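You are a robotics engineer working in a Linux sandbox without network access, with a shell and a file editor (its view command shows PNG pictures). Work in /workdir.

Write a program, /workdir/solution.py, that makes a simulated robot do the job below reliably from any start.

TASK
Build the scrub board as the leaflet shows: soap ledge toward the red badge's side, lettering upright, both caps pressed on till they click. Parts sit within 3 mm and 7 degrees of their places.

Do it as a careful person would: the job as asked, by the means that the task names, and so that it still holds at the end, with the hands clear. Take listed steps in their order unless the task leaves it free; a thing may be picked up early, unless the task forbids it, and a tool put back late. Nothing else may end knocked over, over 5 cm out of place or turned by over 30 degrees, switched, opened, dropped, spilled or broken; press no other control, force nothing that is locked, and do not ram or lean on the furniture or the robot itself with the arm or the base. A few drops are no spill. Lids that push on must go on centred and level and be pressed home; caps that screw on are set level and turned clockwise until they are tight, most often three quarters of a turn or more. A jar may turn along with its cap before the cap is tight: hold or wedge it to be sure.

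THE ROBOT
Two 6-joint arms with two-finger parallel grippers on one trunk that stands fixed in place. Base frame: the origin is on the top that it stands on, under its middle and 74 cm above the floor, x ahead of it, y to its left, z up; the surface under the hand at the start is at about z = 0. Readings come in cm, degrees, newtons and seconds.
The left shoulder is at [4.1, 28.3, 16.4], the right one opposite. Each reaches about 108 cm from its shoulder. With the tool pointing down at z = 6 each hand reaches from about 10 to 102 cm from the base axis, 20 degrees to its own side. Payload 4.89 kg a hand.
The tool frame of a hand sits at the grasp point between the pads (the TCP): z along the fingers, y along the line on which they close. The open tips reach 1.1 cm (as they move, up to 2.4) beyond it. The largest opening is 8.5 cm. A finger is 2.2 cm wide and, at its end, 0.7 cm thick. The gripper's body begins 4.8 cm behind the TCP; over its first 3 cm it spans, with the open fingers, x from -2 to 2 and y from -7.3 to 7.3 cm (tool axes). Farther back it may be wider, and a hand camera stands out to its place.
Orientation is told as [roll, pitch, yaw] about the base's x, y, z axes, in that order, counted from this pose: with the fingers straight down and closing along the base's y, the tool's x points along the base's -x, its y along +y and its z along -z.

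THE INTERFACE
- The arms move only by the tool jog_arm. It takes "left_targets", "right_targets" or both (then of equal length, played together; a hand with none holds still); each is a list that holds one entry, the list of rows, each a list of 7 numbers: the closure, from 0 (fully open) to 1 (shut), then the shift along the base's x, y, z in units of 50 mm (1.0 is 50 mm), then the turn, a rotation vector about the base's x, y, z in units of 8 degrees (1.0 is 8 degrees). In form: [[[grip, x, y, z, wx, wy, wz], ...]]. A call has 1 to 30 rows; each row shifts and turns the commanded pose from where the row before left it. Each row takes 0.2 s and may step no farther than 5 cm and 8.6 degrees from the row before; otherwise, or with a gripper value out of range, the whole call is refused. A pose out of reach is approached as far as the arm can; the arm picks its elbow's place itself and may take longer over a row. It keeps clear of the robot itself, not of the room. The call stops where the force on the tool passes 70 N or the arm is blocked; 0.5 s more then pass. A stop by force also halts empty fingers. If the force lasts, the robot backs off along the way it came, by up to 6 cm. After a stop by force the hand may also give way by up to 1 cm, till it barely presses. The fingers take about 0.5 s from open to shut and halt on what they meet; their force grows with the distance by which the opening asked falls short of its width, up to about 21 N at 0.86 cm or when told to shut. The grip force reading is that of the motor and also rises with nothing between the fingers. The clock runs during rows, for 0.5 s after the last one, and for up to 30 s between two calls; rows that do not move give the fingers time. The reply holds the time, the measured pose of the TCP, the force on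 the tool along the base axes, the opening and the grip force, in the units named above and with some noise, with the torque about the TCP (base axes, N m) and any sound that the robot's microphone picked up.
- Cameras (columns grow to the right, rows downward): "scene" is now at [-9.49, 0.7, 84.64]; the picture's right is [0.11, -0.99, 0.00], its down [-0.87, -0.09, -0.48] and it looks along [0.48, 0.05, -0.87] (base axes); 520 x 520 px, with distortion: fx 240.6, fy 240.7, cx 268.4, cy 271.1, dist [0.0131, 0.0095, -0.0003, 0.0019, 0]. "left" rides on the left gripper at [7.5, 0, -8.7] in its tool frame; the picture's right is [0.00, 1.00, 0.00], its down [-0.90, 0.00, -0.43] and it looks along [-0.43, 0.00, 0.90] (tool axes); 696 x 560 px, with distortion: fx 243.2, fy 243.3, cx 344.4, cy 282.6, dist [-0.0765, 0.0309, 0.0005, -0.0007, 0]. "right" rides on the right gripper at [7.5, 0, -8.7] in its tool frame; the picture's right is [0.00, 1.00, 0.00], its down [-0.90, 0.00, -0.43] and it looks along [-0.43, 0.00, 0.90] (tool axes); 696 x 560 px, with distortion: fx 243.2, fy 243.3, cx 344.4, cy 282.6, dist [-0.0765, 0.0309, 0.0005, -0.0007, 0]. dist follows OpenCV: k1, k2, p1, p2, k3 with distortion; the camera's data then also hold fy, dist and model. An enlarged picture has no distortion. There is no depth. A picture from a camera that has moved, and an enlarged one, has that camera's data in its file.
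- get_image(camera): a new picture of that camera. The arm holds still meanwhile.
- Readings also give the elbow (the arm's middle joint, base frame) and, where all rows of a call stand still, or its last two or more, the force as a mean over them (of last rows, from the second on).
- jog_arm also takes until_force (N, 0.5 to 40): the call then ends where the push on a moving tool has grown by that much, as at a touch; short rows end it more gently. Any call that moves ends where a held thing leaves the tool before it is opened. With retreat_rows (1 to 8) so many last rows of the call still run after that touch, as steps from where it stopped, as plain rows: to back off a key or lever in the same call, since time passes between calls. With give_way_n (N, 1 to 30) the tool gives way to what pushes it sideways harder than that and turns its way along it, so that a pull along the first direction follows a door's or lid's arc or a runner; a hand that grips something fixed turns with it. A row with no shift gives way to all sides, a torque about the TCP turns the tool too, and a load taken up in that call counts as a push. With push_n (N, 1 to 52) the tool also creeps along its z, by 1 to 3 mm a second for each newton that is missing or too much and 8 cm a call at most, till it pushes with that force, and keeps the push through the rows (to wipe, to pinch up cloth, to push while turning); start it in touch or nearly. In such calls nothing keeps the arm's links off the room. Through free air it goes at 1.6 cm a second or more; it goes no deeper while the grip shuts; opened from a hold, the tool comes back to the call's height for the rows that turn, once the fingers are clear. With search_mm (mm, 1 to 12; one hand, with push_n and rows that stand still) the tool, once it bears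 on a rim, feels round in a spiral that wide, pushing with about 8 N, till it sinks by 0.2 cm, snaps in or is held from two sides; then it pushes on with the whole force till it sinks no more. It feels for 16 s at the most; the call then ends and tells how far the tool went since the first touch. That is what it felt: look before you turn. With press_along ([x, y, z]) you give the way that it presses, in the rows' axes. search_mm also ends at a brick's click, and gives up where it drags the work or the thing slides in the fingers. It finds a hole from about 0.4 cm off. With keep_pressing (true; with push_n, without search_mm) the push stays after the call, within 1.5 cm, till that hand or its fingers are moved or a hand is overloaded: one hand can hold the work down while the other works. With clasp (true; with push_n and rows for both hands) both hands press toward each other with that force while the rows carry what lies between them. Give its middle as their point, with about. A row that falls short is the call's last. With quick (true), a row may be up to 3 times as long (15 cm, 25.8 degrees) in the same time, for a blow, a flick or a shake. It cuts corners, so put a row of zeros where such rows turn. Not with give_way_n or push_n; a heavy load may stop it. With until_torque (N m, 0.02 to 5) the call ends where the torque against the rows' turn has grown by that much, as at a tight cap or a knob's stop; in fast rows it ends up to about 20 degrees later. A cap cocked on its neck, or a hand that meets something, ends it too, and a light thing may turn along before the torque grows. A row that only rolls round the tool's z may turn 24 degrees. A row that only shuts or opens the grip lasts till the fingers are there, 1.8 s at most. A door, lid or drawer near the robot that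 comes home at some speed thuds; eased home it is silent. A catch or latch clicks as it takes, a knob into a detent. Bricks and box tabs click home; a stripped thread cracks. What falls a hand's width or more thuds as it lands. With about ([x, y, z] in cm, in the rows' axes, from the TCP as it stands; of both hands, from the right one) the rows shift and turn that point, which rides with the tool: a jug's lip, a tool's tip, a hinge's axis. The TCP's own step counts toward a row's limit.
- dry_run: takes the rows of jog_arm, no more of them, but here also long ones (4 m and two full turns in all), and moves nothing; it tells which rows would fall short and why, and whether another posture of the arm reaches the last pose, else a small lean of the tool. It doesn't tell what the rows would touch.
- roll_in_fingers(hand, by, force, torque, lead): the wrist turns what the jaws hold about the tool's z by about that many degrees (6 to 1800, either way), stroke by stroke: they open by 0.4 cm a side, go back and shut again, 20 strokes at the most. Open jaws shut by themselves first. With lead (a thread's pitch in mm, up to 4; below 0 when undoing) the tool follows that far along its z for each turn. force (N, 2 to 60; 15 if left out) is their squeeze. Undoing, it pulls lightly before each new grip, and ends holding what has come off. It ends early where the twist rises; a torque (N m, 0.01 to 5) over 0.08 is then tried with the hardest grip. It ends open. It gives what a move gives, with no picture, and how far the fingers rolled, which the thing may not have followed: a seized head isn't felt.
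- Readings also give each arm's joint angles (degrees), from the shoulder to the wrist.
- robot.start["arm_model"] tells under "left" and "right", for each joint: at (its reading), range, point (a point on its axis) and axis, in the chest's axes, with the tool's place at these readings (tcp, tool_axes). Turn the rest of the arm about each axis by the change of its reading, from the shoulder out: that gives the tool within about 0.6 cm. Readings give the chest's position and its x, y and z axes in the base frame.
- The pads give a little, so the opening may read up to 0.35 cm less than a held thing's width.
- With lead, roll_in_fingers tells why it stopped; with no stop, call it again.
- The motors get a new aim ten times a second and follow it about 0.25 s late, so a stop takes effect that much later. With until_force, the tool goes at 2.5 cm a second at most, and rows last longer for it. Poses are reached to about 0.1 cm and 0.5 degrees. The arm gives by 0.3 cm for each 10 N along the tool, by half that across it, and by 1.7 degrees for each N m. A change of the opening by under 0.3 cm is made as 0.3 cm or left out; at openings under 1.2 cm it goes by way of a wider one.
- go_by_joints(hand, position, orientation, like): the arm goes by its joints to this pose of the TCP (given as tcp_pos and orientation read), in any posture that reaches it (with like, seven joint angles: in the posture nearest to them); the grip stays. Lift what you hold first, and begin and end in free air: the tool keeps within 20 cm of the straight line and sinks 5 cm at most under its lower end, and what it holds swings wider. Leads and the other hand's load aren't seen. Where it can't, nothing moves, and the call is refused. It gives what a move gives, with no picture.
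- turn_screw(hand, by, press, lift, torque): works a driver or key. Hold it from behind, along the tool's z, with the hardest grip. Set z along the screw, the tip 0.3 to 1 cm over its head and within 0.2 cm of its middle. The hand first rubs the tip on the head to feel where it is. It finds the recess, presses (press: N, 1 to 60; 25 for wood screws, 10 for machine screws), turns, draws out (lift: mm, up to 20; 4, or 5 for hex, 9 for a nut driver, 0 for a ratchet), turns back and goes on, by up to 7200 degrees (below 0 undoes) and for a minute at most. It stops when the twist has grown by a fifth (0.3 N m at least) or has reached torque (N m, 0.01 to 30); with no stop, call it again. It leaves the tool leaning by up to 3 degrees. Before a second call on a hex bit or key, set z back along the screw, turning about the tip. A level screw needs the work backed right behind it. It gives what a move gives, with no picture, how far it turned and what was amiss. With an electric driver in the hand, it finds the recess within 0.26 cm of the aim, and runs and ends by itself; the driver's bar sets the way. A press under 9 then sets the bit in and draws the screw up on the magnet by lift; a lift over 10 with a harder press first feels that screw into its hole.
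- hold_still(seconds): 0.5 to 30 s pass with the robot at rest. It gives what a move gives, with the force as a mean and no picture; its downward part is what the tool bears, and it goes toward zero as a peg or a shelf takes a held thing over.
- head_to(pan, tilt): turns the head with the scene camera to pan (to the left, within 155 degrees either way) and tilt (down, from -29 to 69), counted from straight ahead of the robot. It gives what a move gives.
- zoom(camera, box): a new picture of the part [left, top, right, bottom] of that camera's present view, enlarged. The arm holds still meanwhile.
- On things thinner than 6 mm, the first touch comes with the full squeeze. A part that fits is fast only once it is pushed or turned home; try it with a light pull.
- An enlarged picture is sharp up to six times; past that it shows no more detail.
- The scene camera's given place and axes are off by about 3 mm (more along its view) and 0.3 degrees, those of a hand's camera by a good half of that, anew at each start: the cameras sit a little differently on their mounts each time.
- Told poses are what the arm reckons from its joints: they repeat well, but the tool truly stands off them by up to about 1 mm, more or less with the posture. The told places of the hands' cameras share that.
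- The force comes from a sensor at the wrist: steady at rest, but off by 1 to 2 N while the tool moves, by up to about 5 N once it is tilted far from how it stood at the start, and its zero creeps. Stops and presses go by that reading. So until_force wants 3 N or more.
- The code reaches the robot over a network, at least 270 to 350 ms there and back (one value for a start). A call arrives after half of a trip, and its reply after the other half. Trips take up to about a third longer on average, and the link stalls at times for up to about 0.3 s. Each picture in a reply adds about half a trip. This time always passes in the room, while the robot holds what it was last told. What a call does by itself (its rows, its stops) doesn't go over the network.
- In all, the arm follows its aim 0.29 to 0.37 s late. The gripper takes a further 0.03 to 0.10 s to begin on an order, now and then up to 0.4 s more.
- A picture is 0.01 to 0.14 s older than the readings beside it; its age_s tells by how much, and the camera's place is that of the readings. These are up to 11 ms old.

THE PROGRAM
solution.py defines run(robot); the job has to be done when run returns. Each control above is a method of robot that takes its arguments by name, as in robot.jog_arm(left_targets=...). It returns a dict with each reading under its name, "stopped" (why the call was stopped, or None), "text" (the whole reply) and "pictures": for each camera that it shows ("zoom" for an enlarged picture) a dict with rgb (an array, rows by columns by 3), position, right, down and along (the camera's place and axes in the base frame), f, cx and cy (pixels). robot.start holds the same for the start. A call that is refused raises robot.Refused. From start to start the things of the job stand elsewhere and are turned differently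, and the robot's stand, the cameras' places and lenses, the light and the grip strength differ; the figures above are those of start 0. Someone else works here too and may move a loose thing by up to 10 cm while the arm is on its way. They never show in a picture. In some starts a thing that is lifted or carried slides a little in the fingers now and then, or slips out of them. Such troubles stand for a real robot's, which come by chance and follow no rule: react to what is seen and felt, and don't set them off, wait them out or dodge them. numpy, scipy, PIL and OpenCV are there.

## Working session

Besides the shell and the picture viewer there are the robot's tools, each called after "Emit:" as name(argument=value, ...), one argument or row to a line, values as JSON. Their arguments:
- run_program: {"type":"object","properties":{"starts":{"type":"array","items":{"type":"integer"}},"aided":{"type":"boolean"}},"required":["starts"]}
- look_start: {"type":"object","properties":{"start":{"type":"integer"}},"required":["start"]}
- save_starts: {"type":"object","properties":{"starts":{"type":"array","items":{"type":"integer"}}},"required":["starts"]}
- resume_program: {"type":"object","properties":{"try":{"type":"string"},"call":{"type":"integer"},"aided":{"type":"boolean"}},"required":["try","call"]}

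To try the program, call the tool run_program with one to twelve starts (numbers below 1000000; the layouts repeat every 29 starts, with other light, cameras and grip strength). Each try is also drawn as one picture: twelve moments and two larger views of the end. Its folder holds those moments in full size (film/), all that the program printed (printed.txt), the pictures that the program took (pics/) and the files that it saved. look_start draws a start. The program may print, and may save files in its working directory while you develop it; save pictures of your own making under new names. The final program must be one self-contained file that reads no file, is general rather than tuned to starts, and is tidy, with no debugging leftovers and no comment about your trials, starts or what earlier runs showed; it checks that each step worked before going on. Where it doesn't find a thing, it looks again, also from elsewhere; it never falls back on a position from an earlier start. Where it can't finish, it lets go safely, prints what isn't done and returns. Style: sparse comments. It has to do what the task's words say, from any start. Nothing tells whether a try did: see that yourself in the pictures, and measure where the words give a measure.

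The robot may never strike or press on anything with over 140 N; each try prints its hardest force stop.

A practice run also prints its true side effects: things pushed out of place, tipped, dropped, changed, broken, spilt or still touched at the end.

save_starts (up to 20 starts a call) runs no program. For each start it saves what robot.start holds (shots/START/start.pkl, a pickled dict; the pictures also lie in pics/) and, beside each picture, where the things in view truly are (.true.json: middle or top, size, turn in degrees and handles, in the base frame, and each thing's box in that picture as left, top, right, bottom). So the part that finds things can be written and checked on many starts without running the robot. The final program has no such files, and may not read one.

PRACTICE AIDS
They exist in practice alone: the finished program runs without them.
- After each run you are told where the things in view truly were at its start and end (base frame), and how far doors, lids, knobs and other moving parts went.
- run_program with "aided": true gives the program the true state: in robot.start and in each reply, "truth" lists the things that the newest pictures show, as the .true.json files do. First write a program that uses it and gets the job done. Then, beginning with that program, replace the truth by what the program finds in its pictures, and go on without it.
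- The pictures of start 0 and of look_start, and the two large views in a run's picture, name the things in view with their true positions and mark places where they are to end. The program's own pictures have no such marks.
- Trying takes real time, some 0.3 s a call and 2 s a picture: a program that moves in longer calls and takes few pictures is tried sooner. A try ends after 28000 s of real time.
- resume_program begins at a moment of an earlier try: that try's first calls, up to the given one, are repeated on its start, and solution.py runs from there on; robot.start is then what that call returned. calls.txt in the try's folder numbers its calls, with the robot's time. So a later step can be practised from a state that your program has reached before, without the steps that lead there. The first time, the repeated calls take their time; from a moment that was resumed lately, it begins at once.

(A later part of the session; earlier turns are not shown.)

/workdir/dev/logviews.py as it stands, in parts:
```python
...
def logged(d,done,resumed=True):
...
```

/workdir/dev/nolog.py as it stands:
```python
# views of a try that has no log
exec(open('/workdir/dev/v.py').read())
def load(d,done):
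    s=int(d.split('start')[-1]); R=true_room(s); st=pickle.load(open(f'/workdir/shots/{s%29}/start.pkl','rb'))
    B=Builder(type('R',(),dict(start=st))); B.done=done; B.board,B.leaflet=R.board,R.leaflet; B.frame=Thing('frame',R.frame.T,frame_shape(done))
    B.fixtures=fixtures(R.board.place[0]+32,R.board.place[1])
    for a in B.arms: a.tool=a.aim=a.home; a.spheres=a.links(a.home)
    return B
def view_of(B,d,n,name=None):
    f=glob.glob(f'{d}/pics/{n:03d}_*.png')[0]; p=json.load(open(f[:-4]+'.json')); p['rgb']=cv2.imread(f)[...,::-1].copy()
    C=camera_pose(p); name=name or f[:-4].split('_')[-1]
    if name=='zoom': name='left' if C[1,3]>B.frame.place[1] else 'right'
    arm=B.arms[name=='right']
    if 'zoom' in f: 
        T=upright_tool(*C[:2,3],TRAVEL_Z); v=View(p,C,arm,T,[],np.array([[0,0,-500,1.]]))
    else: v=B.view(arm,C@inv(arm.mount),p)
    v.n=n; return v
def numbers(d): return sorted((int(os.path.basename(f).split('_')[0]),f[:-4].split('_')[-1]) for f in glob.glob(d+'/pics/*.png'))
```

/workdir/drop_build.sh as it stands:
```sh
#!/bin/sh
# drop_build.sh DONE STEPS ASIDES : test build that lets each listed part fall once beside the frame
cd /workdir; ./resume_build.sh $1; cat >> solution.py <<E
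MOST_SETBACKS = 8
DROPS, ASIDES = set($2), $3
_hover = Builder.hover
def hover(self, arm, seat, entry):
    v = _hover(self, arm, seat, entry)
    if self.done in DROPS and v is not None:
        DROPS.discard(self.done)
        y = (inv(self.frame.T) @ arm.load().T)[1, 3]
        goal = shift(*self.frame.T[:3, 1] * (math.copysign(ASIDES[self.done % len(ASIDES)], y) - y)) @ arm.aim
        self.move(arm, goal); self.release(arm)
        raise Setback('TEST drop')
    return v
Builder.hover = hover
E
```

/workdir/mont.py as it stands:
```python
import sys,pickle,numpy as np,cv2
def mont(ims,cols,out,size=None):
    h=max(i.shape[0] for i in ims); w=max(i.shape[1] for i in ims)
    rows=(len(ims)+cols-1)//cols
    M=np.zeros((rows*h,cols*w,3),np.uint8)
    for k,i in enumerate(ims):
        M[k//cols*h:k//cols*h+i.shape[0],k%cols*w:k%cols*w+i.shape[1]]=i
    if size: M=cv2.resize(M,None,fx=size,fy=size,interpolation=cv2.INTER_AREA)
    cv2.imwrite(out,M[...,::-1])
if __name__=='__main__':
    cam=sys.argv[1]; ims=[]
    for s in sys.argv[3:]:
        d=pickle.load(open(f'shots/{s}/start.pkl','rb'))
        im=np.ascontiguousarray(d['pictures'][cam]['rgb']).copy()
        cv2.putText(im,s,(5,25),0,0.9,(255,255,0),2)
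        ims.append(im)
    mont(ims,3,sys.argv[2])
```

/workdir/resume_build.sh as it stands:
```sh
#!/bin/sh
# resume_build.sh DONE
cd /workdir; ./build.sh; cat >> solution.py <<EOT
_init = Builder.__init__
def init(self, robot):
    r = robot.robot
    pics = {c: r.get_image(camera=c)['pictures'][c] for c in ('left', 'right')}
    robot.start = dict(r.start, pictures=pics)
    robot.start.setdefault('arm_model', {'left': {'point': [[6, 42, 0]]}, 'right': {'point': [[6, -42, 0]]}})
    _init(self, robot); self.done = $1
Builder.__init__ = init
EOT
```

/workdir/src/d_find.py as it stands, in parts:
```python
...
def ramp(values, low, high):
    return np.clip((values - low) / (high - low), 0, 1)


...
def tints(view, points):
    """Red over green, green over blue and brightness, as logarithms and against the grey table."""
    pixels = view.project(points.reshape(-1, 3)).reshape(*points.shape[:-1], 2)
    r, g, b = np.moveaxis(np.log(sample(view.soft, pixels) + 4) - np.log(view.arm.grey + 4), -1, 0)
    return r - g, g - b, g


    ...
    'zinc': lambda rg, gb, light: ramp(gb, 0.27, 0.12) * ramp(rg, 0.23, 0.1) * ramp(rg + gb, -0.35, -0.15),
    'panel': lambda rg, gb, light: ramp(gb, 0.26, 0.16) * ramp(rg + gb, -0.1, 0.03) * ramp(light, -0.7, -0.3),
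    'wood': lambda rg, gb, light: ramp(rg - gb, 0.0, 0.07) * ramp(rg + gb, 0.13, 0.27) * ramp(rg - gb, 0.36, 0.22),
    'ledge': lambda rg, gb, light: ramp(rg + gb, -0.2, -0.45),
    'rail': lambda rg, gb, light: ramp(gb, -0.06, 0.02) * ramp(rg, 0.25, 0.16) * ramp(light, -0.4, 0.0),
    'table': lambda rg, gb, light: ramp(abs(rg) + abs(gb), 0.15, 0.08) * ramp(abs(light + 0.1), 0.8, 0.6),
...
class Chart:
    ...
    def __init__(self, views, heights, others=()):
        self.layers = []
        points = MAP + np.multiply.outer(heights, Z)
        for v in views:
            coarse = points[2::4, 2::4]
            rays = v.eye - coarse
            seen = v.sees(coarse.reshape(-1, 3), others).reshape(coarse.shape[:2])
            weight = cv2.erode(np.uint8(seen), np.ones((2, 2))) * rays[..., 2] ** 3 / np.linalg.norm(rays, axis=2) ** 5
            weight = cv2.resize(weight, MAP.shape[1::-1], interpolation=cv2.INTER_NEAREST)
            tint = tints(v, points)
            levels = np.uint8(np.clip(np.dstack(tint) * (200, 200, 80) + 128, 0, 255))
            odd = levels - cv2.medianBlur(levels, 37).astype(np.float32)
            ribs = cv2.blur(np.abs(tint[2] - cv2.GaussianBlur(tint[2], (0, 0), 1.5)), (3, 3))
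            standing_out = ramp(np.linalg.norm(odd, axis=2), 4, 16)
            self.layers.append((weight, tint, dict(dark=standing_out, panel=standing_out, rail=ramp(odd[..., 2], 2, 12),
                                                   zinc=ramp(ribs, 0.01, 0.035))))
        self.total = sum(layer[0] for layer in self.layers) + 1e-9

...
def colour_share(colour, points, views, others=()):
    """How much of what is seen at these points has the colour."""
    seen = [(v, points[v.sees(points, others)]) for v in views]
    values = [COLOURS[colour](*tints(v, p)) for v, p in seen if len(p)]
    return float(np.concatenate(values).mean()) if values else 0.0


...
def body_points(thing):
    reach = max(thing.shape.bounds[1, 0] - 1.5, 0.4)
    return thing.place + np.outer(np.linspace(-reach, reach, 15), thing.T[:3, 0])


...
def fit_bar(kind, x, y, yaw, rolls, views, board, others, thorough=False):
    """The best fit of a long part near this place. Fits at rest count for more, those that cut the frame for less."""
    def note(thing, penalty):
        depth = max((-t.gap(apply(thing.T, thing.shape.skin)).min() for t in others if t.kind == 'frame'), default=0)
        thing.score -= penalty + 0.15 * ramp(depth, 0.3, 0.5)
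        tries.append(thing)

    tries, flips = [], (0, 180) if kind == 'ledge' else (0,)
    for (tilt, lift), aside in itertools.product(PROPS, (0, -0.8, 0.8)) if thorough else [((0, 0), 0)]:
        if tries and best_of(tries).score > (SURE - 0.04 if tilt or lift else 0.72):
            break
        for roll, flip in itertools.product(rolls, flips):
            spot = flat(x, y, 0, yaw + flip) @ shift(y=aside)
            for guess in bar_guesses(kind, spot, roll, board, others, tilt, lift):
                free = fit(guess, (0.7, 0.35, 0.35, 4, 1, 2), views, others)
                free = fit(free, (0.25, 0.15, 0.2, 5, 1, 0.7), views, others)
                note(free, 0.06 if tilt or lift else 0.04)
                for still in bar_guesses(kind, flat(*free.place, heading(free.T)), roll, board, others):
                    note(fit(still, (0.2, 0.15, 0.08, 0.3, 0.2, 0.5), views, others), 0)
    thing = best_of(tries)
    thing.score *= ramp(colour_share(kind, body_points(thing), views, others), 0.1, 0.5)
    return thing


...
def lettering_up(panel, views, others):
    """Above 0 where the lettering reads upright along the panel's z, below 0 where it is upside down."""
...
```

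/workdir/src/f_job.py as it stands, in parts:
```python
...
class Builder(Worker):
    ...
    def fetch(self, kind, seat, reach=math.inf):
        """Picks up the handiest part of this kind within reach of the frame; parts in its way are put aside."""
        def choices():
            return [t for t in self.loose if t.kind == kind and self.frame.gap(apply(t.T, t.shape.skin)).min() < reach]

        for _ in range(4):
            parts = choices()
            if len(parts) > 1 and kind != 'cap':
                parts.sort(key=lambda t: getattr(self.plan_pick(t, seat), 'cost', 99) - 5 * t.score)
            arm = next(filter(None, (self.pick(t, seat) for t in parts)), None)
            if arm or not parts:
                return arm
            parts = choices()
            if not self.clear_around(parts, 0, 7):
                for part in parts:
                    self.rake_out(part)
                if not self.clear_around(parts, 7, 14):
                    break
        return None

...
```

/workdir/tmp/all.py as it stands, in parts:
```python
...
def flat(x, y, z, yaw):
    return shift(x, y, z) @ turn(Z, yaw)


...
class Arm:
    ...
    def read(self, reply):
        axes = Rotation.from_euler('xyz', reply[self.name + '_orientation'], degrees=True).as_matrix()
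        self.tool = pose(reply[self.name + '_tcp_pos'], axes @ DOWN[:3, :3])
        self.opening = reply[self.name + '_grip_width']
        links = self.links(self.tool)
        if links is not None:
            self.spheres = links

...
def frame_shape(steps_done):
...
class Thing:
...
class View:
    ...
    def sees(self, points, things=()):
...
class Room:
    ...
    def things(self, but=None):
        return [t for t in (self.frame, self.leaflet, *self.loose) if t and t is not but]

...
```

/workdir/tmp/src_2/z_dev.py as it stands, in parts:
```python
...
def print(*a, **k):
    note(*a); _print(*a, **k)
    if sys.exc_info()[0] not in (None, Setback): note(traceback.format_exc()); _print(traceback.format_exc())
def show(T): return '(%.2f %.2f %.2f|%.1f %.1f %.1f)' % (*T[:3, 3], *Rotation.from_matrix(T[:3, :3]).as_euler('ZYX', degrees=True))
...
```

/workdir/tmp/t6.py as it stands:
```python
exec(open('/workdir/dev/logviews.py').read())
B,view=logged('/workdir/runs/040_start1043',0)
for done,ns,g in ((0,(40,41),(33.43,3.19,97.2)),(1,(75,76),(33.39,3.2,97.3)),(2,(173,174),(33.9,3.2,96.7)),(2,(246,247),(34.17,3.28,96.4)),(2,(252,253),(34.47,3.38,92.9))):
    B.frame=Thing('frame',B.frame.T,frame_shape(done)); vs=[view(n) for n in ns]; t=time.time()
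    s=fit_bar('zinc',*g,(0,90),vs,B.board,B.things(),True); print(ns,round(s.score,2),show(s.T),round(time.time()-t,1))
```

```bash
cd /workdir && sed -i 's/            if not self.clear_around(parts, 0, 7):/            if parts and not self.clear_around(parts, 0, 7):/' src/f_job.py && timeout 550 python3 dev/bench.py '028_*' '009_*' 2>&1 | cut -c1-150
```

```text
1000(14) b0.66 f0.81 l0.87 n11 MISS zinc(16,28) 25.2 panel0.72+ zinc0.54-(15,30) zinc0.39-(52,-3) zinc0.36-(36,52) zinc0.35-(52,-12) zinc0.34-(7,34) z
1001(15) b0.61 f0.66 l0.81 n12 MISS zinc(16,28) 0.8 MISS ledge(45,-19) 0.5 panel0.59+ zinc0.52+ 35s
1002(16) b0.59 f0.62 l0.86 n12 MISS wood(38,-19) 0.4 zinc0.60+ wood0.58+ panel0.55+ 34s
1003(17) b0.51 f0.50 l0.60 n12 MISS zinc(25,32) 0.7 MISS zinc(31,-19) 0.5 MISS zinc(37,31) 0.6 MISS zinc(26,-19) 0.5 MISS wood(31,30) 0.5 MISS wood(37
1004(18) b0.61 f0.58 l0.82 n12 MISS zinc(21,30) 0.5 MISS ledge(40,-14) 0.6 wood0.61+ panel0.58+ zinc0.50+ 29s
1005(19) b0.55 f0.55 l0.65 n12 MISS panel(52,20) 0.7 zinc0.60+ rail0.58+ panel0.57+ wood0.56+ 36s
1006(20) b0.77 f0.77 l0.81 n12  panel0.64+ 17s
1007(21) b0.59 f0.59 l0.73 n12 MISS zinc(4,21) 0.5 MISS zinc(22,-18) 0.4 MISS zinc(16,-19) 0.7 panel0.60+ zinc0.56+ rail0.53+ zinc0.40-(58,-53) zinc0.
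1008(22) b0.61 f0.65 l0.82 n12  panel0.68+ zinc0.56+ 23s
1009(23) b0.53 f0.62 l0.71 n12 MISS zinc(17,23) 0.4 MISS wood(38,33) 0.4 panel0.69+ zinc0.60+ rail0.60+ 27s
1010(24) b0.61 f0.55 l0.86 n12 MISS zinc(15,27) 1.1 MISS zinc(32,30) 0.5 MISS wood(42,31) 0.5 MISS rail(11,-5) 0.6 panel0.62+ wood0.61+ rail0.58+ zinc
1011(25) b0.61 f0.67 l0.68 n12 MISS zinc(28,34) 0.5 MISS wood(42,25) 0.5 MISS panel(53,22) 0.6 zinc0.61+ panel0.57+ 31s
100(13) b0.72 f0.74 l0.90 n12 MISS wood(37,-14) 0.4 panel0.60+ 21s
101(14) b0.62 f0.72 l0.84 n12  panel0.71+ 17s
102(15) b0.68 f0.76 l0.86 n12  panel0.70+ 16s
103(16) b0.59 f0.68 l0.81 n12  zinc0.58+ panel0.56+ wood0.55+ 33s
104(17) b0.63 f0.73 l0.89 n12  panel0.71+ 18s
105(18) b0.59 f0.70 l0.77 n12 MISS ledge(40,-14) 0.4 panel0.65+ zinc0.61+ zinc0.60+ wood0.58+ 25s
106(19) b0.49 f0.67 l0.70 n12 MISS zinc(19,21) 0.6 MISS zinc(37,25) 0.4 MISS ledge(45,-19) 0.4 panel0.61+ wood0.55+ 23s
107(20) b0.78 f0.80 l0.87 n12  panel0.69+ 16s
108(21) b0.55 f0.66 l0.00 n12 MISS zinc(4,21) 0.5 MISS ledge(35,-18) 0.4 zinc0.59+ panel0.58+ zinc0.41-(44,-11) zinc0.39-(64,44) zinc0.36+ 24s
109(22) b0.66 f0.71 l0.81 n12  panel0.67+ wood0.60+ 18s
110(23) b0.57 f0.64 l0.68 n12 MISS zinc(26,-14) 0.4 MISS wood(26,30) 0.4 MISS wood(38,33) 0.4 panel0.63+ rail0.60+ ledge0.59+ zinc0.56+ zinc0.51+ wood
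111(24) b0.55 f0.56 l0.66 n12 MISS zinc(15,27) 0.5 MISS zinc(26,-14) 0.7 MISS ledge(40,-14) 0.8 MISS rail(11,-5) 0.4 panel0.70+ wood0.62+ zinc0.62+ ra
```

```bash
cd /workdir && cp src/d_find.py tmp/d_new.py && cp tmp/src_2/d_find.py src/d_find.py && timeout 500 python3 dev/bench.py '028_*1000' '028_*1001' '028_*1004' '028_*1010' 2>&1 | cut -c1-150; cp tmp/d_new.py src/d_find.py; ./drop_build.sh 0 "range(12)" "(4,3,5,3.5,2.5)"
```

```text
1000(14) b0.66 f0.81 l0.87 n11 MISS zinc(16,28) 25.2 panel0.72+ zinc0.54-(15,30) zinc0.37-(52,-3) zinc0.37-(52,-13) zinc0.35-(36,52) zinc0.34-(7,34) z
1001(15) b0.61 f0.66 l0.81 n12 MISS zinc(16,28) 0.8 panel0.59+ zinc0.52+ 31s
1004(18) b0.61 f0.58 l0.82 n12 MISS zinc(21,30) 0.5 wood0.61+ panel0.59-(48,-14) panel0.58+ zinc0.50+ 30s
1010(24) b0.61 f0.55 l0.86 n12 MISS zinc(15,27) 0.5 MISS zinc(32,30) 0.5 MISS wood(42,31) 0.5 MISS rail(11,-5) 0.6 panel0.62+ zinc0.61+ wood0.61+ rail
2013 solution.py
```

Emit:
resume_program(
  try="036_start1043",
  call=1,
)

```text
start 1043: the program ran to its end; ended at 4714 s after 1767 calls; force stops 0; side effects: wb slat3 was dropped, not set down; wb slat2 was dropped, not set down; picture: runs/041_start1043/film.png
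truly, at the start (base frame, cm): scrub board frame middle [37.1, 3.0, 14.0], turned -90.0 degrees; zinc slat middle [25.8, 30.4, 1.9], turned 66.0 degrees; zinc slat middle [31.9, -19.2, 1.9], turned -90.0 degrees; zinc slat middle [37.1, 25.2, 1.9], turned -90.0 degrees; zinc slat middle [26.3, -19.2, 1.9], turned -90.0 degrees; wooden slat middle [31.7, 25.2, 1.9], turned -90.0 degrees; wooden slat middle [37.5, -19.2, 1.9], turned -90.0 degrees; wooden slat middle [42.7, 27.5, 1.9], turned -96.0 degrees; soap ledge middle [45.4, -19.2, 1.9], turned -90.0 degrees; head panel middle [48.1, 25.2, 3.1], turned -90.0 degrees; crown rail middle [18.2, -4.9, 0.7], turned -83.0 degrees; dowel cap middle [27.3, 3.8, 2.0], turned -92.0 degrees; dowel cap middle [47.9, 3.5, 2.0], turned 3.0 degrees; filter board middle [60.0, -2.0, 68.5], turned -90.0 degrees; scrubber parts board middle [37.1, 3.0, 0.9], turned -90.0 degrees; scrub board leaflet middle [64.0, -27.7, 13.3], turned -90.0 degrees
truly, at the end (base frame, cm): scrub board frame middle [37.3, 2.7, 14.0], turned -91.0 degrees; zinc slat middle [37.3, 2.7, 9.5], turned 90.0 degrees; zinc slat middle [37.3, 2.8, 7.5], turned -91.0 degrees; zinc slat middle [37.4, 2.8, 11.5], turned 89.0 degrees; zinc slat middle [37.4, 2.8, 5.5], turned -91.0 degrees; wooden slat middle [37.3, 2.6, 13.5], turned 90.0 degrees; wooden slat middle [37.4, 2.7, 15.5], turned -91.0 degrees; wooden slat middle [37.4, 2.7, 17.5], turned 89.0 degrees; soap ledge middle [36.1, 2.6, 19.4], turned -91.0 degrees; head panel middle [45.1, 3.1, 3.1], turned 86.0 degrees; crown rail middle [18.2, -4.9, 0.7], turned -83.0 degrees; dowel cap middle [14.0, 16.0, 1.1], turned -138.0 degrees; dowel cap middle [56.0, 4.0, 1.1], turned -58.0 degrees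; folded orange t-shirt middle [35.1, 64.0, 3.1], turned -89.0 degrees; folded orange t-shirt middle [36.1, 64.4, 1.0], turned -91.0 degrees; scrub board leaflet middle [64.0, -27.7, 13.3], turned -90.0 degrees
Step 1: TEST drop.
Step 2: TEST drop.
Step 2: the zinc had to be raked out.
Step 3: TEST drop.
Step 3: the zinc had to be raked out.
Step 3: the grip on the zinc failed.
Step 4: TEST drop.
Step 4: the zinc had to be raked out.
Step 4: the zinc had to be raked out.
Step 5: TEST drop.
Step 5: the wood had to be raked out.
Step 5: the wood had to be raked out.
Step 6: TEST drop.
Step 6: the wood had to be raked out.
Step 6: the wood had to be raked out.
Step 7: TEST drop.
Step 7: the wood had to be raked out.
Step 7: the wood had to be raked out.
Step 7: the wood had to be raked out.
Step 8: TEST drop.
Step 9: TEST drop.
Step 9: no panel can be picked up.
Step 9: the panel is not where it was.
Step 9: no panel can be picked up.
Step 9: no panel can be picked up.
Step 9: no panel can be picked up.
Step 9: the panel had to be raked out.
Step 9: no panel can be picked up.
Not done: panel, rail, cap, cap
cpu 1143 MB 629
```

```bash
cd /workdir; sed -n '/^Step 9: TEST/,$p' runs/041_start1043/log.txt | grep -E "panel|^Step" | grep -v "^      " | sed -E 's/ +/ /g; s/view//g; s/-0\.0/0/g' | cut -c1-170 | head -40; python3 - <<'E'
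import cv2,glob,os
from mont import mont
fs=sorted(glob.glob('/workdir/runs/041_start1043/pics/*.png'),key=lambda f:int(os.path.basename(f).split('_')[0]))
z=[f for f in fs[-60:] if 'zoom' in f][-2:]+[f for f in fs if 'left' in f][-8:][1:5:3]
mont([cv2.resize(cv2.imread(f)[...,::-1],(400,322)) for f in z],4,'/workdir/tmp/a.png',0.9)
E
```

```text
Step 9: TEST drop.
 #1505 inspect [panel 0.34 (53.83 -36.22 2.91|89.7 -2.4 -22.0)] -> [None, [589, 590]] 
 #1509 inspect [panel 0.31 (64.46 -6.26 2.16|1.4 0 -0.2)] -> [None, [591, 592]] 
 #1513 inspect [panel 0.31 (20.74 -6.90 2.23|96.8 -0.1 0.9)] -> [None, [593, 594]] 
Step 9: no panel can be picked up.
 #1552 inspect [panel 0.74 (41.00 3.23 4.39|89.6 0.5 -3.1)] -> [None, [611, 612]] 
Step 9: the panel is not where it was.
 #1589 inspect [panel 0.28 (52.46 -27.85 3.24|103.2 0.6 -2.3)] -> [None, [629, 630]] 
 #1594 inspect [panel 0.27 (8.31 59.90 2.15|147.7 0.0 0)] -> [None, [631, 632]] 
 #1599 inspect [panel 0.25 (52.36 -21.98 0.89|84.5 0.3 101.3)] -> [None, [633, 634]] 
Step 9: no panel can be picked up.
 #1638 inspect [panel 0.43 (40.89 3.21 4.37|89.7 0.0 -0.5)] -> [None, [651, 652]] 
 #1643 inspect [panel 0.25 (63.34 -6.23 2.30|0.2 -1.4 -6.0)] -> [None, [653, 654]] 
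Step 9: no panel can be picked up.
Step 9: no panel can be picked up.
 #1716 inspect [panel 0.47 (40.99 3.21 4.26|89.5 0.4 -3.2)] -> [panel 0.66 (40.88 3.23 4.46|89.7 0.0 0.4), [687, 688]] 
 #1720 inspect [panel 0.66 (40.88 3.23 4.46|89.7 0.0 0.4)] -> [panel 0.68 (40.88 3.20 4.48|89.7 0.0 0.5), [689, 690]] 
 #1720 plan_rake [panel 0.68 (40.88 3.20 4.48|89.7 0.0 0.5)] -> [[left, G[(00 -0.41 4.80|90.0 -41.5 180.0) w0.0 c4.2], 2.00, 4.29, (6.00 03 0.00|0.0 0.0 0.0)], 0] 
Step 9: the panel had to be raked out.
 #1765 inspect [panel 0.41 (45.06 3.05 3.09|86.3 0.0 0.3)] -> [None, [707, 708]] 
Step 9: no panel can be picked up.
Not done: panel, rail, cap, cap
```

View /workdir/tmp/a.png

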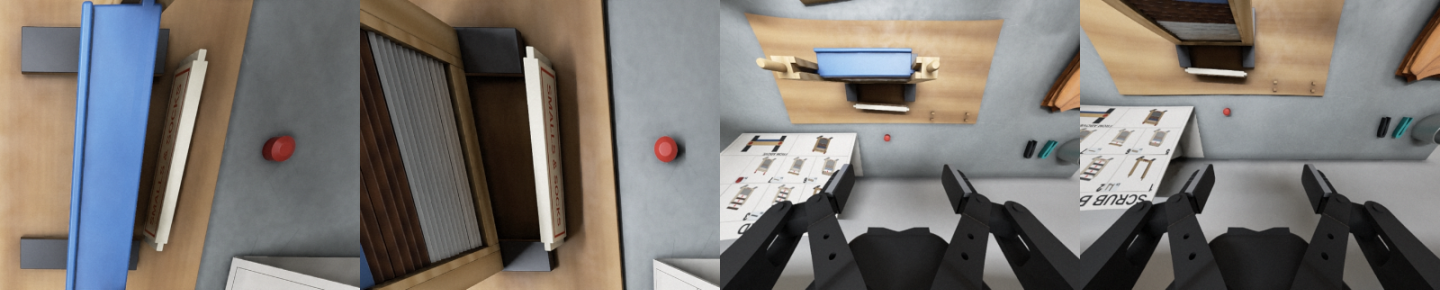

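```bash
cd /workdir && cat > tmp/t7.py <<'E'
exec(open('/workdir/dev/logviews.py').read())
B,view=logged('/workdir/runs/041_start1043',8)
B.frame=Thing('frame',flat(37.3,2.7,0.92,-91),frame_shape(8))
for ns,g in (((611,612),(41,3.23,89.6)),((651,652),(40.89,3.21,89.7)),((687,688),(40.99,3.21,89.5)),((707,708),(45.06,3.05,86.3))):
    vs=[view(n) for n in ns]; o=B.things()
    s=fit_bar('panel',*g,(0,90),vs,B.board,o,True); print(ns,round(s.score,2),show(s.T),'col %.2f'%colour_share('panel',body_points(s),vs,o),'up',[round(float(lettering_up(s,[v],o)),2) for v in vs])
    print('   ',[np.median(np.array(tints(v,body_points(s))),1).round(2) for v in vs],[v.eye.round(0) for v in vs])
E
python3 tmp/t7.py
```

```text
(611, 612) 0.32 (40.89 3.20 4.50) ypr [89.8  0.   0.7] col 0.30 up [0.06, 0.19]
    [array([ 0.09,  0.15, -0.62], dtype=float32), array([ 0.2 ,  0.2 , -0.45], dtype=float32)] [array([36.,  4., 42.]), array([52., -3., 42.])]
(651, 652) 0.0 (40.88 3.18 4.48) ypr [89.7  0.1  0.2] col 0.08 up [0.0, 0.26]
    [array([ 0.05,  0.05, -0.63], dtype=float32), array([ 0.31,  0.26, -0.75], dtype=float32)] [array([34.,  3., 42.]), array([54.,  3., 42.])]
(687, 688) 0.68 (40.88 3.22 4.48) ypr [89.7  0.2  0.4] col 0.50 up [0.05, 0.28]
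    [array([ 0.09,  0.15, -0.61], dtype=float32), array([ 0.15,  0.18, -0.29], dtype=float32)] [array([36.,  4., 42.]), array([52., -3., 42.])]
(707, 708) 0.2 (45.10 3.02 3.12) ypr [86.3  0.1  0. ] col 0.22 up [-0.18, -0.3]
    [array([ 0.31,  0.25, -0.92], dtype=float32), array([ 0.22,  0.2 , -0.41], dtype=float32)] [array([32.,  4., 42.]), array([58.,  2., 42.])]
```

```bash
cd /workdir && python3 - <<'E'
p='/workdir/src/d_find.py'; s=open(p).read()
old="""    thing.score *= ramp(colour_share(kind, body_points(thing), views, others), 0.1, 0.5)
"""
new="""    rises = 0, np.abs(thing.T[2, 1:3]) @ np.ptp(thing.shape.bounds, axis=0)[1:] / 2  # its middle, and its lit top
    thing.score *= ramp(max(colour_share(kind, body_points(thing) + z * Z, views, others) for z in rises), 0.1, 0.5)
"""
assert old in s; open(p,'w').write(s.replace(old,new))
E
python3 tmp/t7.py | grep -v "^  "; python3 tmp/t6.py; grep -n "" runs/041_start1043/calls.txt | sed -n '1766,1768p'; tail -3 runs/041_start1043/calls.txt; grep -B3 "^Step 9: TEST" runs/041_start1043/log.txt | cut -c1-60; ./drop_build.sh 8 "(9,10,11)" "(4,3,5,3.5,2.5)"
```

```text
(611, 612) 0.33 (40.89 3.20 4.50) ypr [89.8  0.   0.7] col 0.30 up [0.06, 0.19]
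(651, 652) 0.17 (40.88 3.18 4.48) ypr [89.7  0.1  0.2] col 0.08 up [0.0, 0.26]
(687, 688) 0.68 (40.88 3.22 4.48) ypr [89.7  0.2  0.4] col 0.50 up [0.05, 0.28]
(707, 708) 0.68 (45.10 3.02 3.12) ypr [86.3  0.1  0. ] col 0.22 up [-0.18, -0.3]
(40, 41) 0.62 (33.82 3.20 2.52) ypr [97.1 -1.  89.7] 1.5
(75, 76) 0.41 (33.89 3.17 2.91) ypr [97.2 -1.6 90.2] 6.7
(173, 174) 0.44 (33.95 3.23 2.84) ypr [96.7 -0.6 90. ] 6.6
(246, 247) 0.48 (34.47 3.38 3.22) ypr [ 92.9 -12.8   2.4] 6.6
(252, 253) 0.59 (34.00 3.14 4.47) ypr [88.9 -1.5 -0.4] 4.5
1766:1766 4706.8 s jog_arm
1767:1767 4707.2 s zoom
1768:1768 4713.8 s jog_arm
1766 4706.8 s jog_arm
1767 4707.2 s zoom
1768 4713.8 s jog_arm
  #1464 hold [view571] panel 0.70 (2.41 -0.01 1.92|-180.0 -1
  #1466 hold [view572] panel 0.72 (2.41 -0.00 1.87|-180.0 -0
  #1467 t=3920  | ['heard: thud'] | z 33.50 F [-0.4, 0.4, 0.
Step 9: TEST drop.
2014 solution.py
```

```bash
cd /workdir && cat >> tmp/t7.py <<'E'
ims=[]
for ns,g in (((611,612),(41,3.23,89.6)),((651,652),(40.89,3.21,89.7))):
    vs=[view(n) for n in ns]; s=fit_bar('panel',*g,(0,90),vs,B.board,o,True); P=body_points(s)+2.2*Z
    print('top',[(int(v.sees(P,o).sum()),np.median(np.array(tints(v,P)),1).round(2)) for v in vs]); ims+=[cv2.resize(v.rgb,(348,280)) for v in vs]
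mont(ims,4,'/workdir/tmp/a.png')
E
python3 tmp/t7.py | grep top
```

```text
top [(15, array([ 0.09,  0.14, -0.58], dtype=float32)), (15, array([ 0.09,  0.16, -0.58], dtype=float32))]
top [(15, array([ 0.08,  0.15, -0.61], dtype=float32)), (15, array([ 0.09,  0.16, -0.67], dtype=float32))]
```

View /workdir/tmp/a.png

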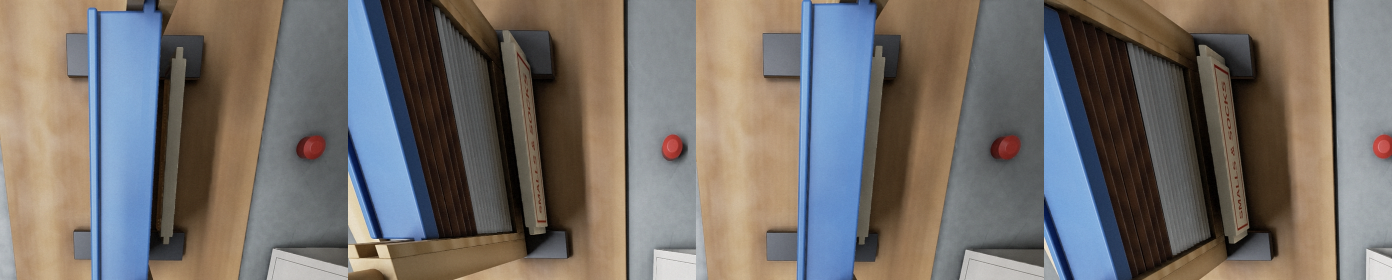

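```bash
cd /workdir && python3 - <<'E'
p='/workdir/src/d_find.py'; s=open(p).read()
def rep(old,new):
    global s
    assert s.count(old)==1,(s.count(old),old); s=s.replace(old,new)
rep("* ramp(light, -0.7, -0.3),","* ramp(light, -1.2, -0.7),")
rep("* ramp(light, -0.4, 0.0),","* ramp(light, -1.1, -0.6),")
rep("""            self.layers.append((weight, tint, dict(dark=standing_out, panel=standing_out, rail=ramp(odd[..., 2], 2, 12),
                                                   zinc=ramp(ribs, 0.01, 0.035))))
""","""            cues = dict(dark=standing_out, panel=standing_out * ramp(tint[2], -0.9, -0.3), zinc=ramp(ribs, 0.01, 0.035),
                        rail=ramp(odd[..., 2], 2, 12) * ramp(tint[2], -0.8, 0.0))
            self.layers.append((weight, tint, cues))
""")
rep("  # its middle, and its lit top","  # its middle and its top")
open(p,'w').write(s)
E
python3 tmp/t7.py | grep "^("; ./drop_build.sh 8 "(9,10,11)" "(4,3,5,3.5,2.5)"
```

```text
(611, 612) 0.65 (40.89 3.20 4.50) ypr [89.8  0.   0.7] col 0.80 up [0.06, 0.19]
(651, 652) 0.73 (40.88 3.18 4.48) ypr [89.7  0.1  0.2] col 0.54 up [0.0, 0.26]
(687, 688) 0.68 (40.88 3.22 4.48) ypr [89.7  0.2  0.4] col 0.89 up [0.05, 0.28]
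(707, 708) 0.68 (45.10 3.02 3.12) ypr [86.3  0.1  0. ] col 0.41 up [-0.18, -0.3]
2015 solution.py
```

Emit:
resume_program(
  try="041_start1043",
  call=1470,
)

```text
start 1043: the program ran to its end; ended at 8310 s after 1348 calls; force stops 0; side effects: wb slat2 was dropped, not set down; wb slat3 was dropped, not set down; picture: runs/042_start1043/film.png
truly, at the start (base frame, cm): scrub board frame middle [37.1, 3.0, 14.0], turned -90.0 degrees; zinc slat middle [25.8, 30.4, 1.9], turned 66.0 degrees; zinc slat middle [31.9, -19.2, 1.9], turned -90.0 degrees; zinc slat middle [37.1, 25.2, 1.9], turned -90.0 degrees; zinc slat middle [26.3, -19.2, 1.9], turned -90.0 degrees; wooden slat middle [31.7, 25.2, 1.9], turned -90.0 degrees; wooden slat middle [37.5, -19.2, 1.9], turned -90.0 degrees; wooden slat middle [42.7, 27.5, 1.9], turned -96.0 degrees; soap ledge middle [45.4, -19.2, 1.9], turned -90.0 degrees; head panel middle [48.1, 25.2, 3.1], turned -90.0 degrees; crown rail middle [18.2, -4.9, 0.7], turned -83.0 degrees; dowel cap middle [27.3, 3.8, 2.0], turned -92.0 degrees; dowel cap middle [47.9, 3.5, 2.0], turned 3.0 degrees; filter board middle [60.0, -2.0, 68.5], turned -90.0 degrees; scrubber parts board middle [37.1, 3.0, 0.9], turned -90.0 degrees; scrub board leaflet middle [64.0, -27.7, 13.3], turned -90.0 degrees
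truly, at the end (base frame, cm): scrub board frame middle [37.3, 2.7, 14.0], turned -90.0 degrees; zinc slat middle [37.3, 2.7, 9.5], turned 90.0 degrees; zinc slat middle [37.3, 2.8, 7.5], turned -91.0 degrees; zinc slat middle [37.3, 2.8, 11.5], turned 89.0 degrees; zinc slat middle [37.4, 2.8, 5.5], turned -90.0 degrees; wooden slat middle [37.3, 2.6, 13.5], turned 90.0 degrees; wooden slat middle [37.4, 2.7, 15.5], turned -90.0 degrees; soap ledge middle [36.1, 2.7, 19.4], turned -90.0 degrees; head panel middle [42.5, 3.1, 2.8], turned 87.0 degrees; crown rail middle [18.2, -4.9, 0.7], turned -83.0 degrees; dowel cap middle [14.0, 16.0, 1.1], turned -138.0 degrees; dowel cap middle [35.1, 25.1, 2.0], turned -25.0 degrees; folded orange t-shirt middle [35.1, 64.0, 3.1], turned -89.0 degrees; folded orange t-shirt middle [36.1, 64.4, 1.0], turned -91.0 degrees; scrub board leaflet middle [64.0, -27.7, 13.3], turned -90.0 degrees; black peg middle [60.7, 59.0, 0.8], turned -82.0 degrees
Step 9: the panel had to be raked out.
Step 9: the grip on the panel failed.
Step 9: no panel can be picked up.
Step 9: no panel can be picked up.
Step 9: no panel can be picked up.
Step 9: no panel can be picked up.
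Step 9: no panel can be picked up.
Step 9: no panel can be picked up.
Not done: panel, rail, cap, cap
cpu 1624 MB 635
```

```bash
cd /workdir && ls && ls tmp | head -50 && wc -l src/*.py && tail -80 runs/042_start1043/log.txt
```

```text
__pycache__
_m.py
build.sh
dev
drop_build.sh
ev.sh
lg.sh
m2.py
meas.py
mont.py
pics
resume_build.sh
runs
shots
solution.py
src
start0
stop_build.sh
tab.py
tab2.py
tab3.py
tmp
a.png
all.py
b.png
bad1.pkl
before_wrap.py
bounds.pkl
c.png
c1.pkl
c1.py
c2.pkl
caps.pkl
capv.pkl
col.pkl
cover1.txt
d.png
d_new.py
e.py
e1.py
e2.py
e3.py
f1.py
faces035.png
final_1.py
final_2.py
g1.py
g2.py
g3.py
g4.py
h1.py
h2.py
h3.py
hold_020_start290.pkl
hold_020_start291.pkl
hold_020_start293.pkl
hold_020_start296.pkl
hold_020_start299.pkl
hold_020_start303.pkl
hold_020_start314.pkl
hold_021_start294.pkl
hold_021_start295.pkl
hold_021_start297.pkl
hold_021_start300.pkl
hold_021_start301.pkl
hold_021_start328.pkl
hold_021_start340.pkl
hold_022_start443.pkl
hold_022_start447.pkl
hold_022_start449.pkl
hold_022_start450.pkl
hold_022_start451.pkl
   240 src/a_base.py
   149 src/b_shapes.py
   175 src/c_vision.py
   370 src/d_find.py
   409 src/e_room.py
   583 src/f_job.py
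    89 src/z_dev.py
  2015 total
  #1131 hold [view393] cap 0.79 (0.06 0.02 1.98|-180.0 0.1 179.9) F 0.70 (37.34 2.68 0.93|-90.4 -0.0 0.0)
  #1131 plan_set_down [left] -> (34.98 24.93 3.93|90.0 -0.1 179.9) 
  #1132 t=7640 stopped in row 9 (left hand): force | [] | z 3.98 F [-0.6, -0.3, 1.9]
  #1136 put_aside [cap 0.00 (34.99 24.94 1.98|-90.0 -0.1 0.1)] -> cap 0.00 (35.05 24.93 2.00|-90.2 -0.2 0.0) 
Step 9: no panel can be picked up.
  #1169 survey [] -> None 
      board 0.78 (37.21 2.67 0.01|-90.0 0.0 -0.0)
      frame 0.73 (37.31 2.67 0.94|-90.4 -0.0 -0.0)
      leaflet 0.88 (54.31 -27.74 0.46|-90.2 -0.2 -30.0)
      cap 0.99 (35.00 25.00 1.50|0.0 0.0 0.0)
      cap 0.96 (14.25 16.00 1.50|0.0 0.0 0.0)
      rail 0.78 (18.23 -4.92 0.66|96.8 -0.0 0.0)
      panel 0.75 (42.44 3.04 2.64|87.5 -1.2 90.1)
  #1174 inspect [panel 0.75 (42.44 3.04 2.64|87.5 -1.2 90.1)] -> [panel 0.66 (42.47 3.05 2.75|87.5 -1.1 89.8), [view410, view411]] 
  #1174 plan_rake [panel 0.66 (42.47 3.05 2.75|87.5 -1.1 89.8)] -> [None, 0] 
  #1180 inspect [cap 0.99 (35.00 25.00 1.50|0.0 0.0 0.0)] -> [cap 0.80 (35.08 24.95 2.03|0.0 -0.4 -0.1), [view412, view413, view414]] 
  #1185 take [left, cap 0.80 (35.08 24.95 2.03|0.0 -0.4 -0.1), G[(-0.00 0.00 1.95|180.0 0.0 180.0) w2.2 c0.0], 4.20, [view412, view413, view414]] -> None open 2.16 last 0.79
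  #1187 hold [view416] cap 0.74 (-0.02 0.01 1.96|180.0 -0.4 -179.6) F 0.73 (37.31 2.67 0.94|-90.4 -0.0 -0.0)
  #1187 plan_set_down [left] -> (35.00 25.03 3.91|90.0 0.4 -179.6) 
  #1188 t=7785 stopped in row 9 (left hand): force | [] | z 3.96 F [-0.8, -0.5, 2.1]
  #1192 put_aside [cap 0.99 (35.00 25.00 1.50|0.0 0.0 0.0)] -> cap 0.00 (34.94 25.14 1.99|-89.9 -0.0 0.1) 
  #1196 inspect [panel 0.66 (42.47 3.05 2.75|87.5 -1.1 89.8)] -> [panel 0.70 (42.46 3.02 2.67|87.4 -1.3 89.8), [view417, view418]] 
  #1196 plan_rake [panel 0.70 (42.46 3.02 2.67|87.4 -1.3 89.8)] -> [None, 0] 
  #1202 inspect [cap 0.00 (34.94 25.14 1.99|-89.9 -0.0 0.1)] -> [cap 0.78 (34.96 25.14 1.98|0.0 -2.3 -0.2), [view419, view420, view421]] 
  #1207 take [left, cap 0.78 (34.96 25.14 1.98|0.0 -2.3 -0.2), G[(-0.00 0.00 1.95|180.0 0.0 180.0) w2.2 c0.0], 4.20, [view419, view420, view421]] -> None open 2.16 last 0.82
  #1209 hold [view423] cap 0.67 (-0.12 0.05 2.07|-180.0 0.8 -179.8) F 0.73 (37.31 2.67 0.94|-90.4 -0.0 -0.0)
  #1209 plan_set_down [left] -> (34.96 25.09 4.02|90.0 -0.8 -179.8) 
  #1210 t=7859 stopped in row 9 (left hand): force | [] | z 3.94 F [-1.2, -0.2, 2.0]
  #1214 put_aside [cap 0.00 (34.94 25.14 1.99|-89.9 -0.0 0.1)] -> cap 0.00 (35.08 24.96 1.86|-89.9 0.1 0.0) 
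  #1218 inspect [panel 0.70 (42.46 3.02 2.67|87.4 -1.3 89.8)] -> [panel 0.68 (42.46 3.01 2.70|87.5 -1.1 89.6), [view424, view425]] 
  #1218 plan_rake [panel 0.68 (42.46 3.01 2.70|87.5 -1.1 89.6)] -> [None, 0] 
  #1224 inspect [cap 0.00 (35.08 24.96 1.86|-89.9 0.1 0.0)] -> [cap 0.81 (35.06 25.06 2.00|-0.0 -1.1 0.2), [view426, view427, view428]] 
  #1229 take [left, cap 0.81 (35.06 25.06 2.00|-0.0 -1.1 0.2), G[(-0.00 0.00 1.95|180.0 0.0 180.0) w2.2 c0.0], 4.20, [view426, view427, view428]] -> None open 2.16 last 0.82
  #1231 hold [view430] cap 0.75 (0.03 0.01 2.03|-180.0 0.1 -179.4) F 0.73 (37.31 2.67 0.94|-90.4 -0.0 -0.0)
  #1231 plan_set_down [left] -> (35.01 24.96 3.98|90.0 -0.1 -179.4) 
  #1232 t=7934 stopped in row 9 (left hand): force | [] | z 4.04 F [-1.0, -0.1, 1.4]
  #1236 put_aside [cap 0.00 (35.08 24.96 1.86|-89.9 0.1 0.0)] -> cap 0.00 (34.93 24.97 2.01|-90.0 0.1 0.3) 
  #1240 inspect [panel 0.68 (42.46 3.01 2.70|87.5 -1.1 89.6)] -> [panel 0.70 (42.44 3.02 2.66|87.5 -1.2 89.7), [view431, view432]] 
  #1240 plan_rake [panel 0.70 (42.44 3.02 2.66|87.5 -1.2 89.7)] -> [None, 0] 
  #1246 inspect [cap 0.00 (34.93 24.97 2.01|-90.0 0.1 0.3)] -> [cap 0.81 (34.95 24.95 1.98|0.0 -0.2 -0.3), [view433, view434, view435]] 
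  #1251 take [left, cap 0.81 (34.95 24.95 1.98|0.0 -0.2 -0.3), G[(-0.00 0.00 1.95|180.0 0.0 180.0) w2.2 c0.0], 4.20, [view433, view434, view435]] -> None open 2.16 last 0.82
  #1253 hold [view437] cap 0.72 (0.04 0.05 1.92|180.0 -0.9 -179.6) F 0.73 (37.31 2.67 0.94|-90.4 -0.0 -0.0)
  #1253 plan_set_down [left] -> (34.96 25.00 3.87|90.0 0.9 -179.6) 
  #1254 t=8008 stopped in row 9 (left hand): force | [] | z 3.90 F [-0.7, -0.6, 2.0]
  #1258 put_aside [cap 0.00 (34.93 24.97 2.01|-90.0 0.1 0.3)] -> cap 0.00 (35.02 25.01 1.97|-90.2 0.0 0.2) 
  #1262 inspect [panel 0.70 (42.44 3.02 2.66|87.5 -1.2 89.7)] -> [panel 0.67 (42.45 3.03 2.73|87.5 -1.2 89.5), [view438, view439]] 
  #1262 plan_rake [panel 0.67 (42.45 3.03 2.73|87.5 -1.2 89.5)] -> [None, 0] 
  #1268 inspect [cap 0.00 (35.02 25.01 1.97|-90.2 0.0 0.2)] -> [cap 0.82 (34.97 24.96 2.04|-0.0 0.3 -0.1), [view440, view441, view442]] 
  #1273 take [left, cap 0.82 (34.97 24.96 2.04|-0.0 0.3 -0.1), G[(-0.00 0.00 1.95|180.0 0.0 180.0) w2.2 c0.0], 4.20, [view440, view441, view442]] -> None open 2.16 last 0.81
  #1275 hold [view444] cap 0.68 (0.06 0.06 1.90|-180.0 -0.3 179.3) F 0.73 (37.31 2.67 0.94|-90.4 -0.0 -0.0)
  #1275 plan_set_down [left] -> (34.92 24.95 3.85|90.0 0.3 179.3) 
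  #1276 t=8083 stopped in row 9 (left hand): force | [] | z 3.96 F [-0.8, -0.4, 2.1]
  #1280 put_aside [cap 0.00 (35.02 25.01 1.97|-90.2 0.0 0.2)] -> cap 0.00 (35.08 25.02 2.05|-89.9 0.1 0.0) 
  #1284 inspect [panel 0.67 (42.45 3.03 2.73|87.5 -1.2 89.5)] -> [panel 0.67 (42.46 3.03 2.72|87.5 -1.1 89.7), [view445, view446]] 
  #1284 plan_rake [panel 0.67 (42.46 3.03 2.72|87.5 -1.1 89.7)] -> [None, 0] 
  #1290 inspect [cap 0.00 (35.08 25.02 2.05|-89.9 0.1 0.0)] -> [cap 0.81 (35.08 24.97 2.03|0.0 -0.1 -0.2), [view447, view448, view449]] 
  #1295 take [left, cap 0.81 (35.08 24.97 2.03|0.0 -0.1 -0.2), G[(-0.00 0.00 1.95|180.0 0.0 180.0) w2.2 c0.0], 4.20, [view447, view448, view449]] -> None open 2.16 last 0.82
  #1297 hold [view451] cap 0.72 (-0.01 0.04 1.97|-180.0 0.1 -179.6) F 0.73 (37.31 2.67 0.94|-90.4 -0.0 -0.0)
  #1297 plan_set_down [left] -> (34.98 25.01 3.92|90.0 -0.1 -179.6) 
  #1298 t=8155 stopped in row 9 (left hand): force | [] | z 3.95 F [-0.6, -0.2, 1.8]
  #1302 put_aside [cap 0.00 (35.08 25.02 2.05|-89.9 0.1 0.0)] -> cap 0.00 (35.00 24.98 1.98|-90.0 0.1 -0.0) 
  #1306 inspect [panel 0.67 (42.46 3.03 2.72|87.5 -1.1 89.7)] -> [panel 0.65 (42.45 3.01 2.75|87.5 -1.3 89.7), [view452, view453]] 
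  #1306 plan_rake [panel 0.65 (42.45 3.01 2.75|87.5 -1.3 89.7)] -> [None, 0] 
  #1312 inspect [cap 0.00 (35.00 24.98 1.98|-90.0 0.1 -0.0)] -> [cap 0.81 (35.00 24.99 2.03|0.0 -0.7 -0.2), [view454, view455, view456]] 
  #1317 take [left, cap 0.81 (35.00 24.99 2.03|0.0 -0.7 -0.2), G[(-0.00 0.00 1.95|180.0 0.0 180.0) w2.2 c0.0], 4.20, [view454, view455, view456]] -> None open 2.16 last 0.82
  #1319 hold [view458] cap 0.73 (0.04 -0.00 1.94|180.0 -1.2 -179.6) F 0.73 (37.31 2.67 0.94|-90.4 -0.0 -0.0)
  #1319 plan_set_down [left] -> (35.02 25.01 3.89|90.0 1.2 -179.6) 
  #1320 t=8227 stopped in row 9 (left hand): force | [] | z 3.98 F [-0.8, -0.1, 1.1]
  #1324 put_aside [cap 0.00 (35.00 24.98 1.98|-90.0 0.1 -0.0)] -> cap 0.00 (34.90 24.96 2.04|-89.9 0.1 -0.1) 
  #1328 inspect [panel 0.65 (42.45 3.01 2.75|87.5 -1.3 89.7)] -> [panel 0.63 (42.45 3.01 2.73|87.5 -1.1 89.7), [view459, view460]] 
  #1328 plan_rake [panel 0.63 (42.45 3.01 2.73|87.5 -1.1 89.7)] -> [None, 0] 
  #1334 inspect [cap 0.00 (34.90 24.96 2.04|-89.9 0.1 -0.1)] -> [cap 0.80 (34.93 24.95 2.03|0.0 -0.7 -0.1), [view461, view462, view463]] 
  #1339 take [left, cap 0.80 (34.93 24.95 2.03|0.0 -0.7 -0.1), G[(-0.00 0.00 1.95|180.0 0.0 180.0) w2.2 c0.0], 4.20, [view461, view462, view463]] -> None open 2.16 last 0.82
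  #1341 hold [view465] cap 0.75 (-0.02 0.00 1.97|-180.0 0.9 -179.6) F 0.73 (37.31 2.67 0.94|-90.4 -0.0 -0.0)
  #1341 plan_set_down [left] -> (35.01 24.99 3.92|90.0 -0.9 -179.6) 
  #1342 t=8299 stopped in row 9 (left hand): force | [] | z 4.01 F [-0.9, -0.1, 1.8]
  #1346 put_aside [cap 0.00 (34.90 24.96 2.04|-89.9 0.1 -0.1)] -> cap 0.00 (35.08 25.00 2.03|-90.1 -0.0 -0.1) 
Step 9: no panel can be picked up.
Not done: panel, rail, cap, cap
cpu 1624 MB 635
```

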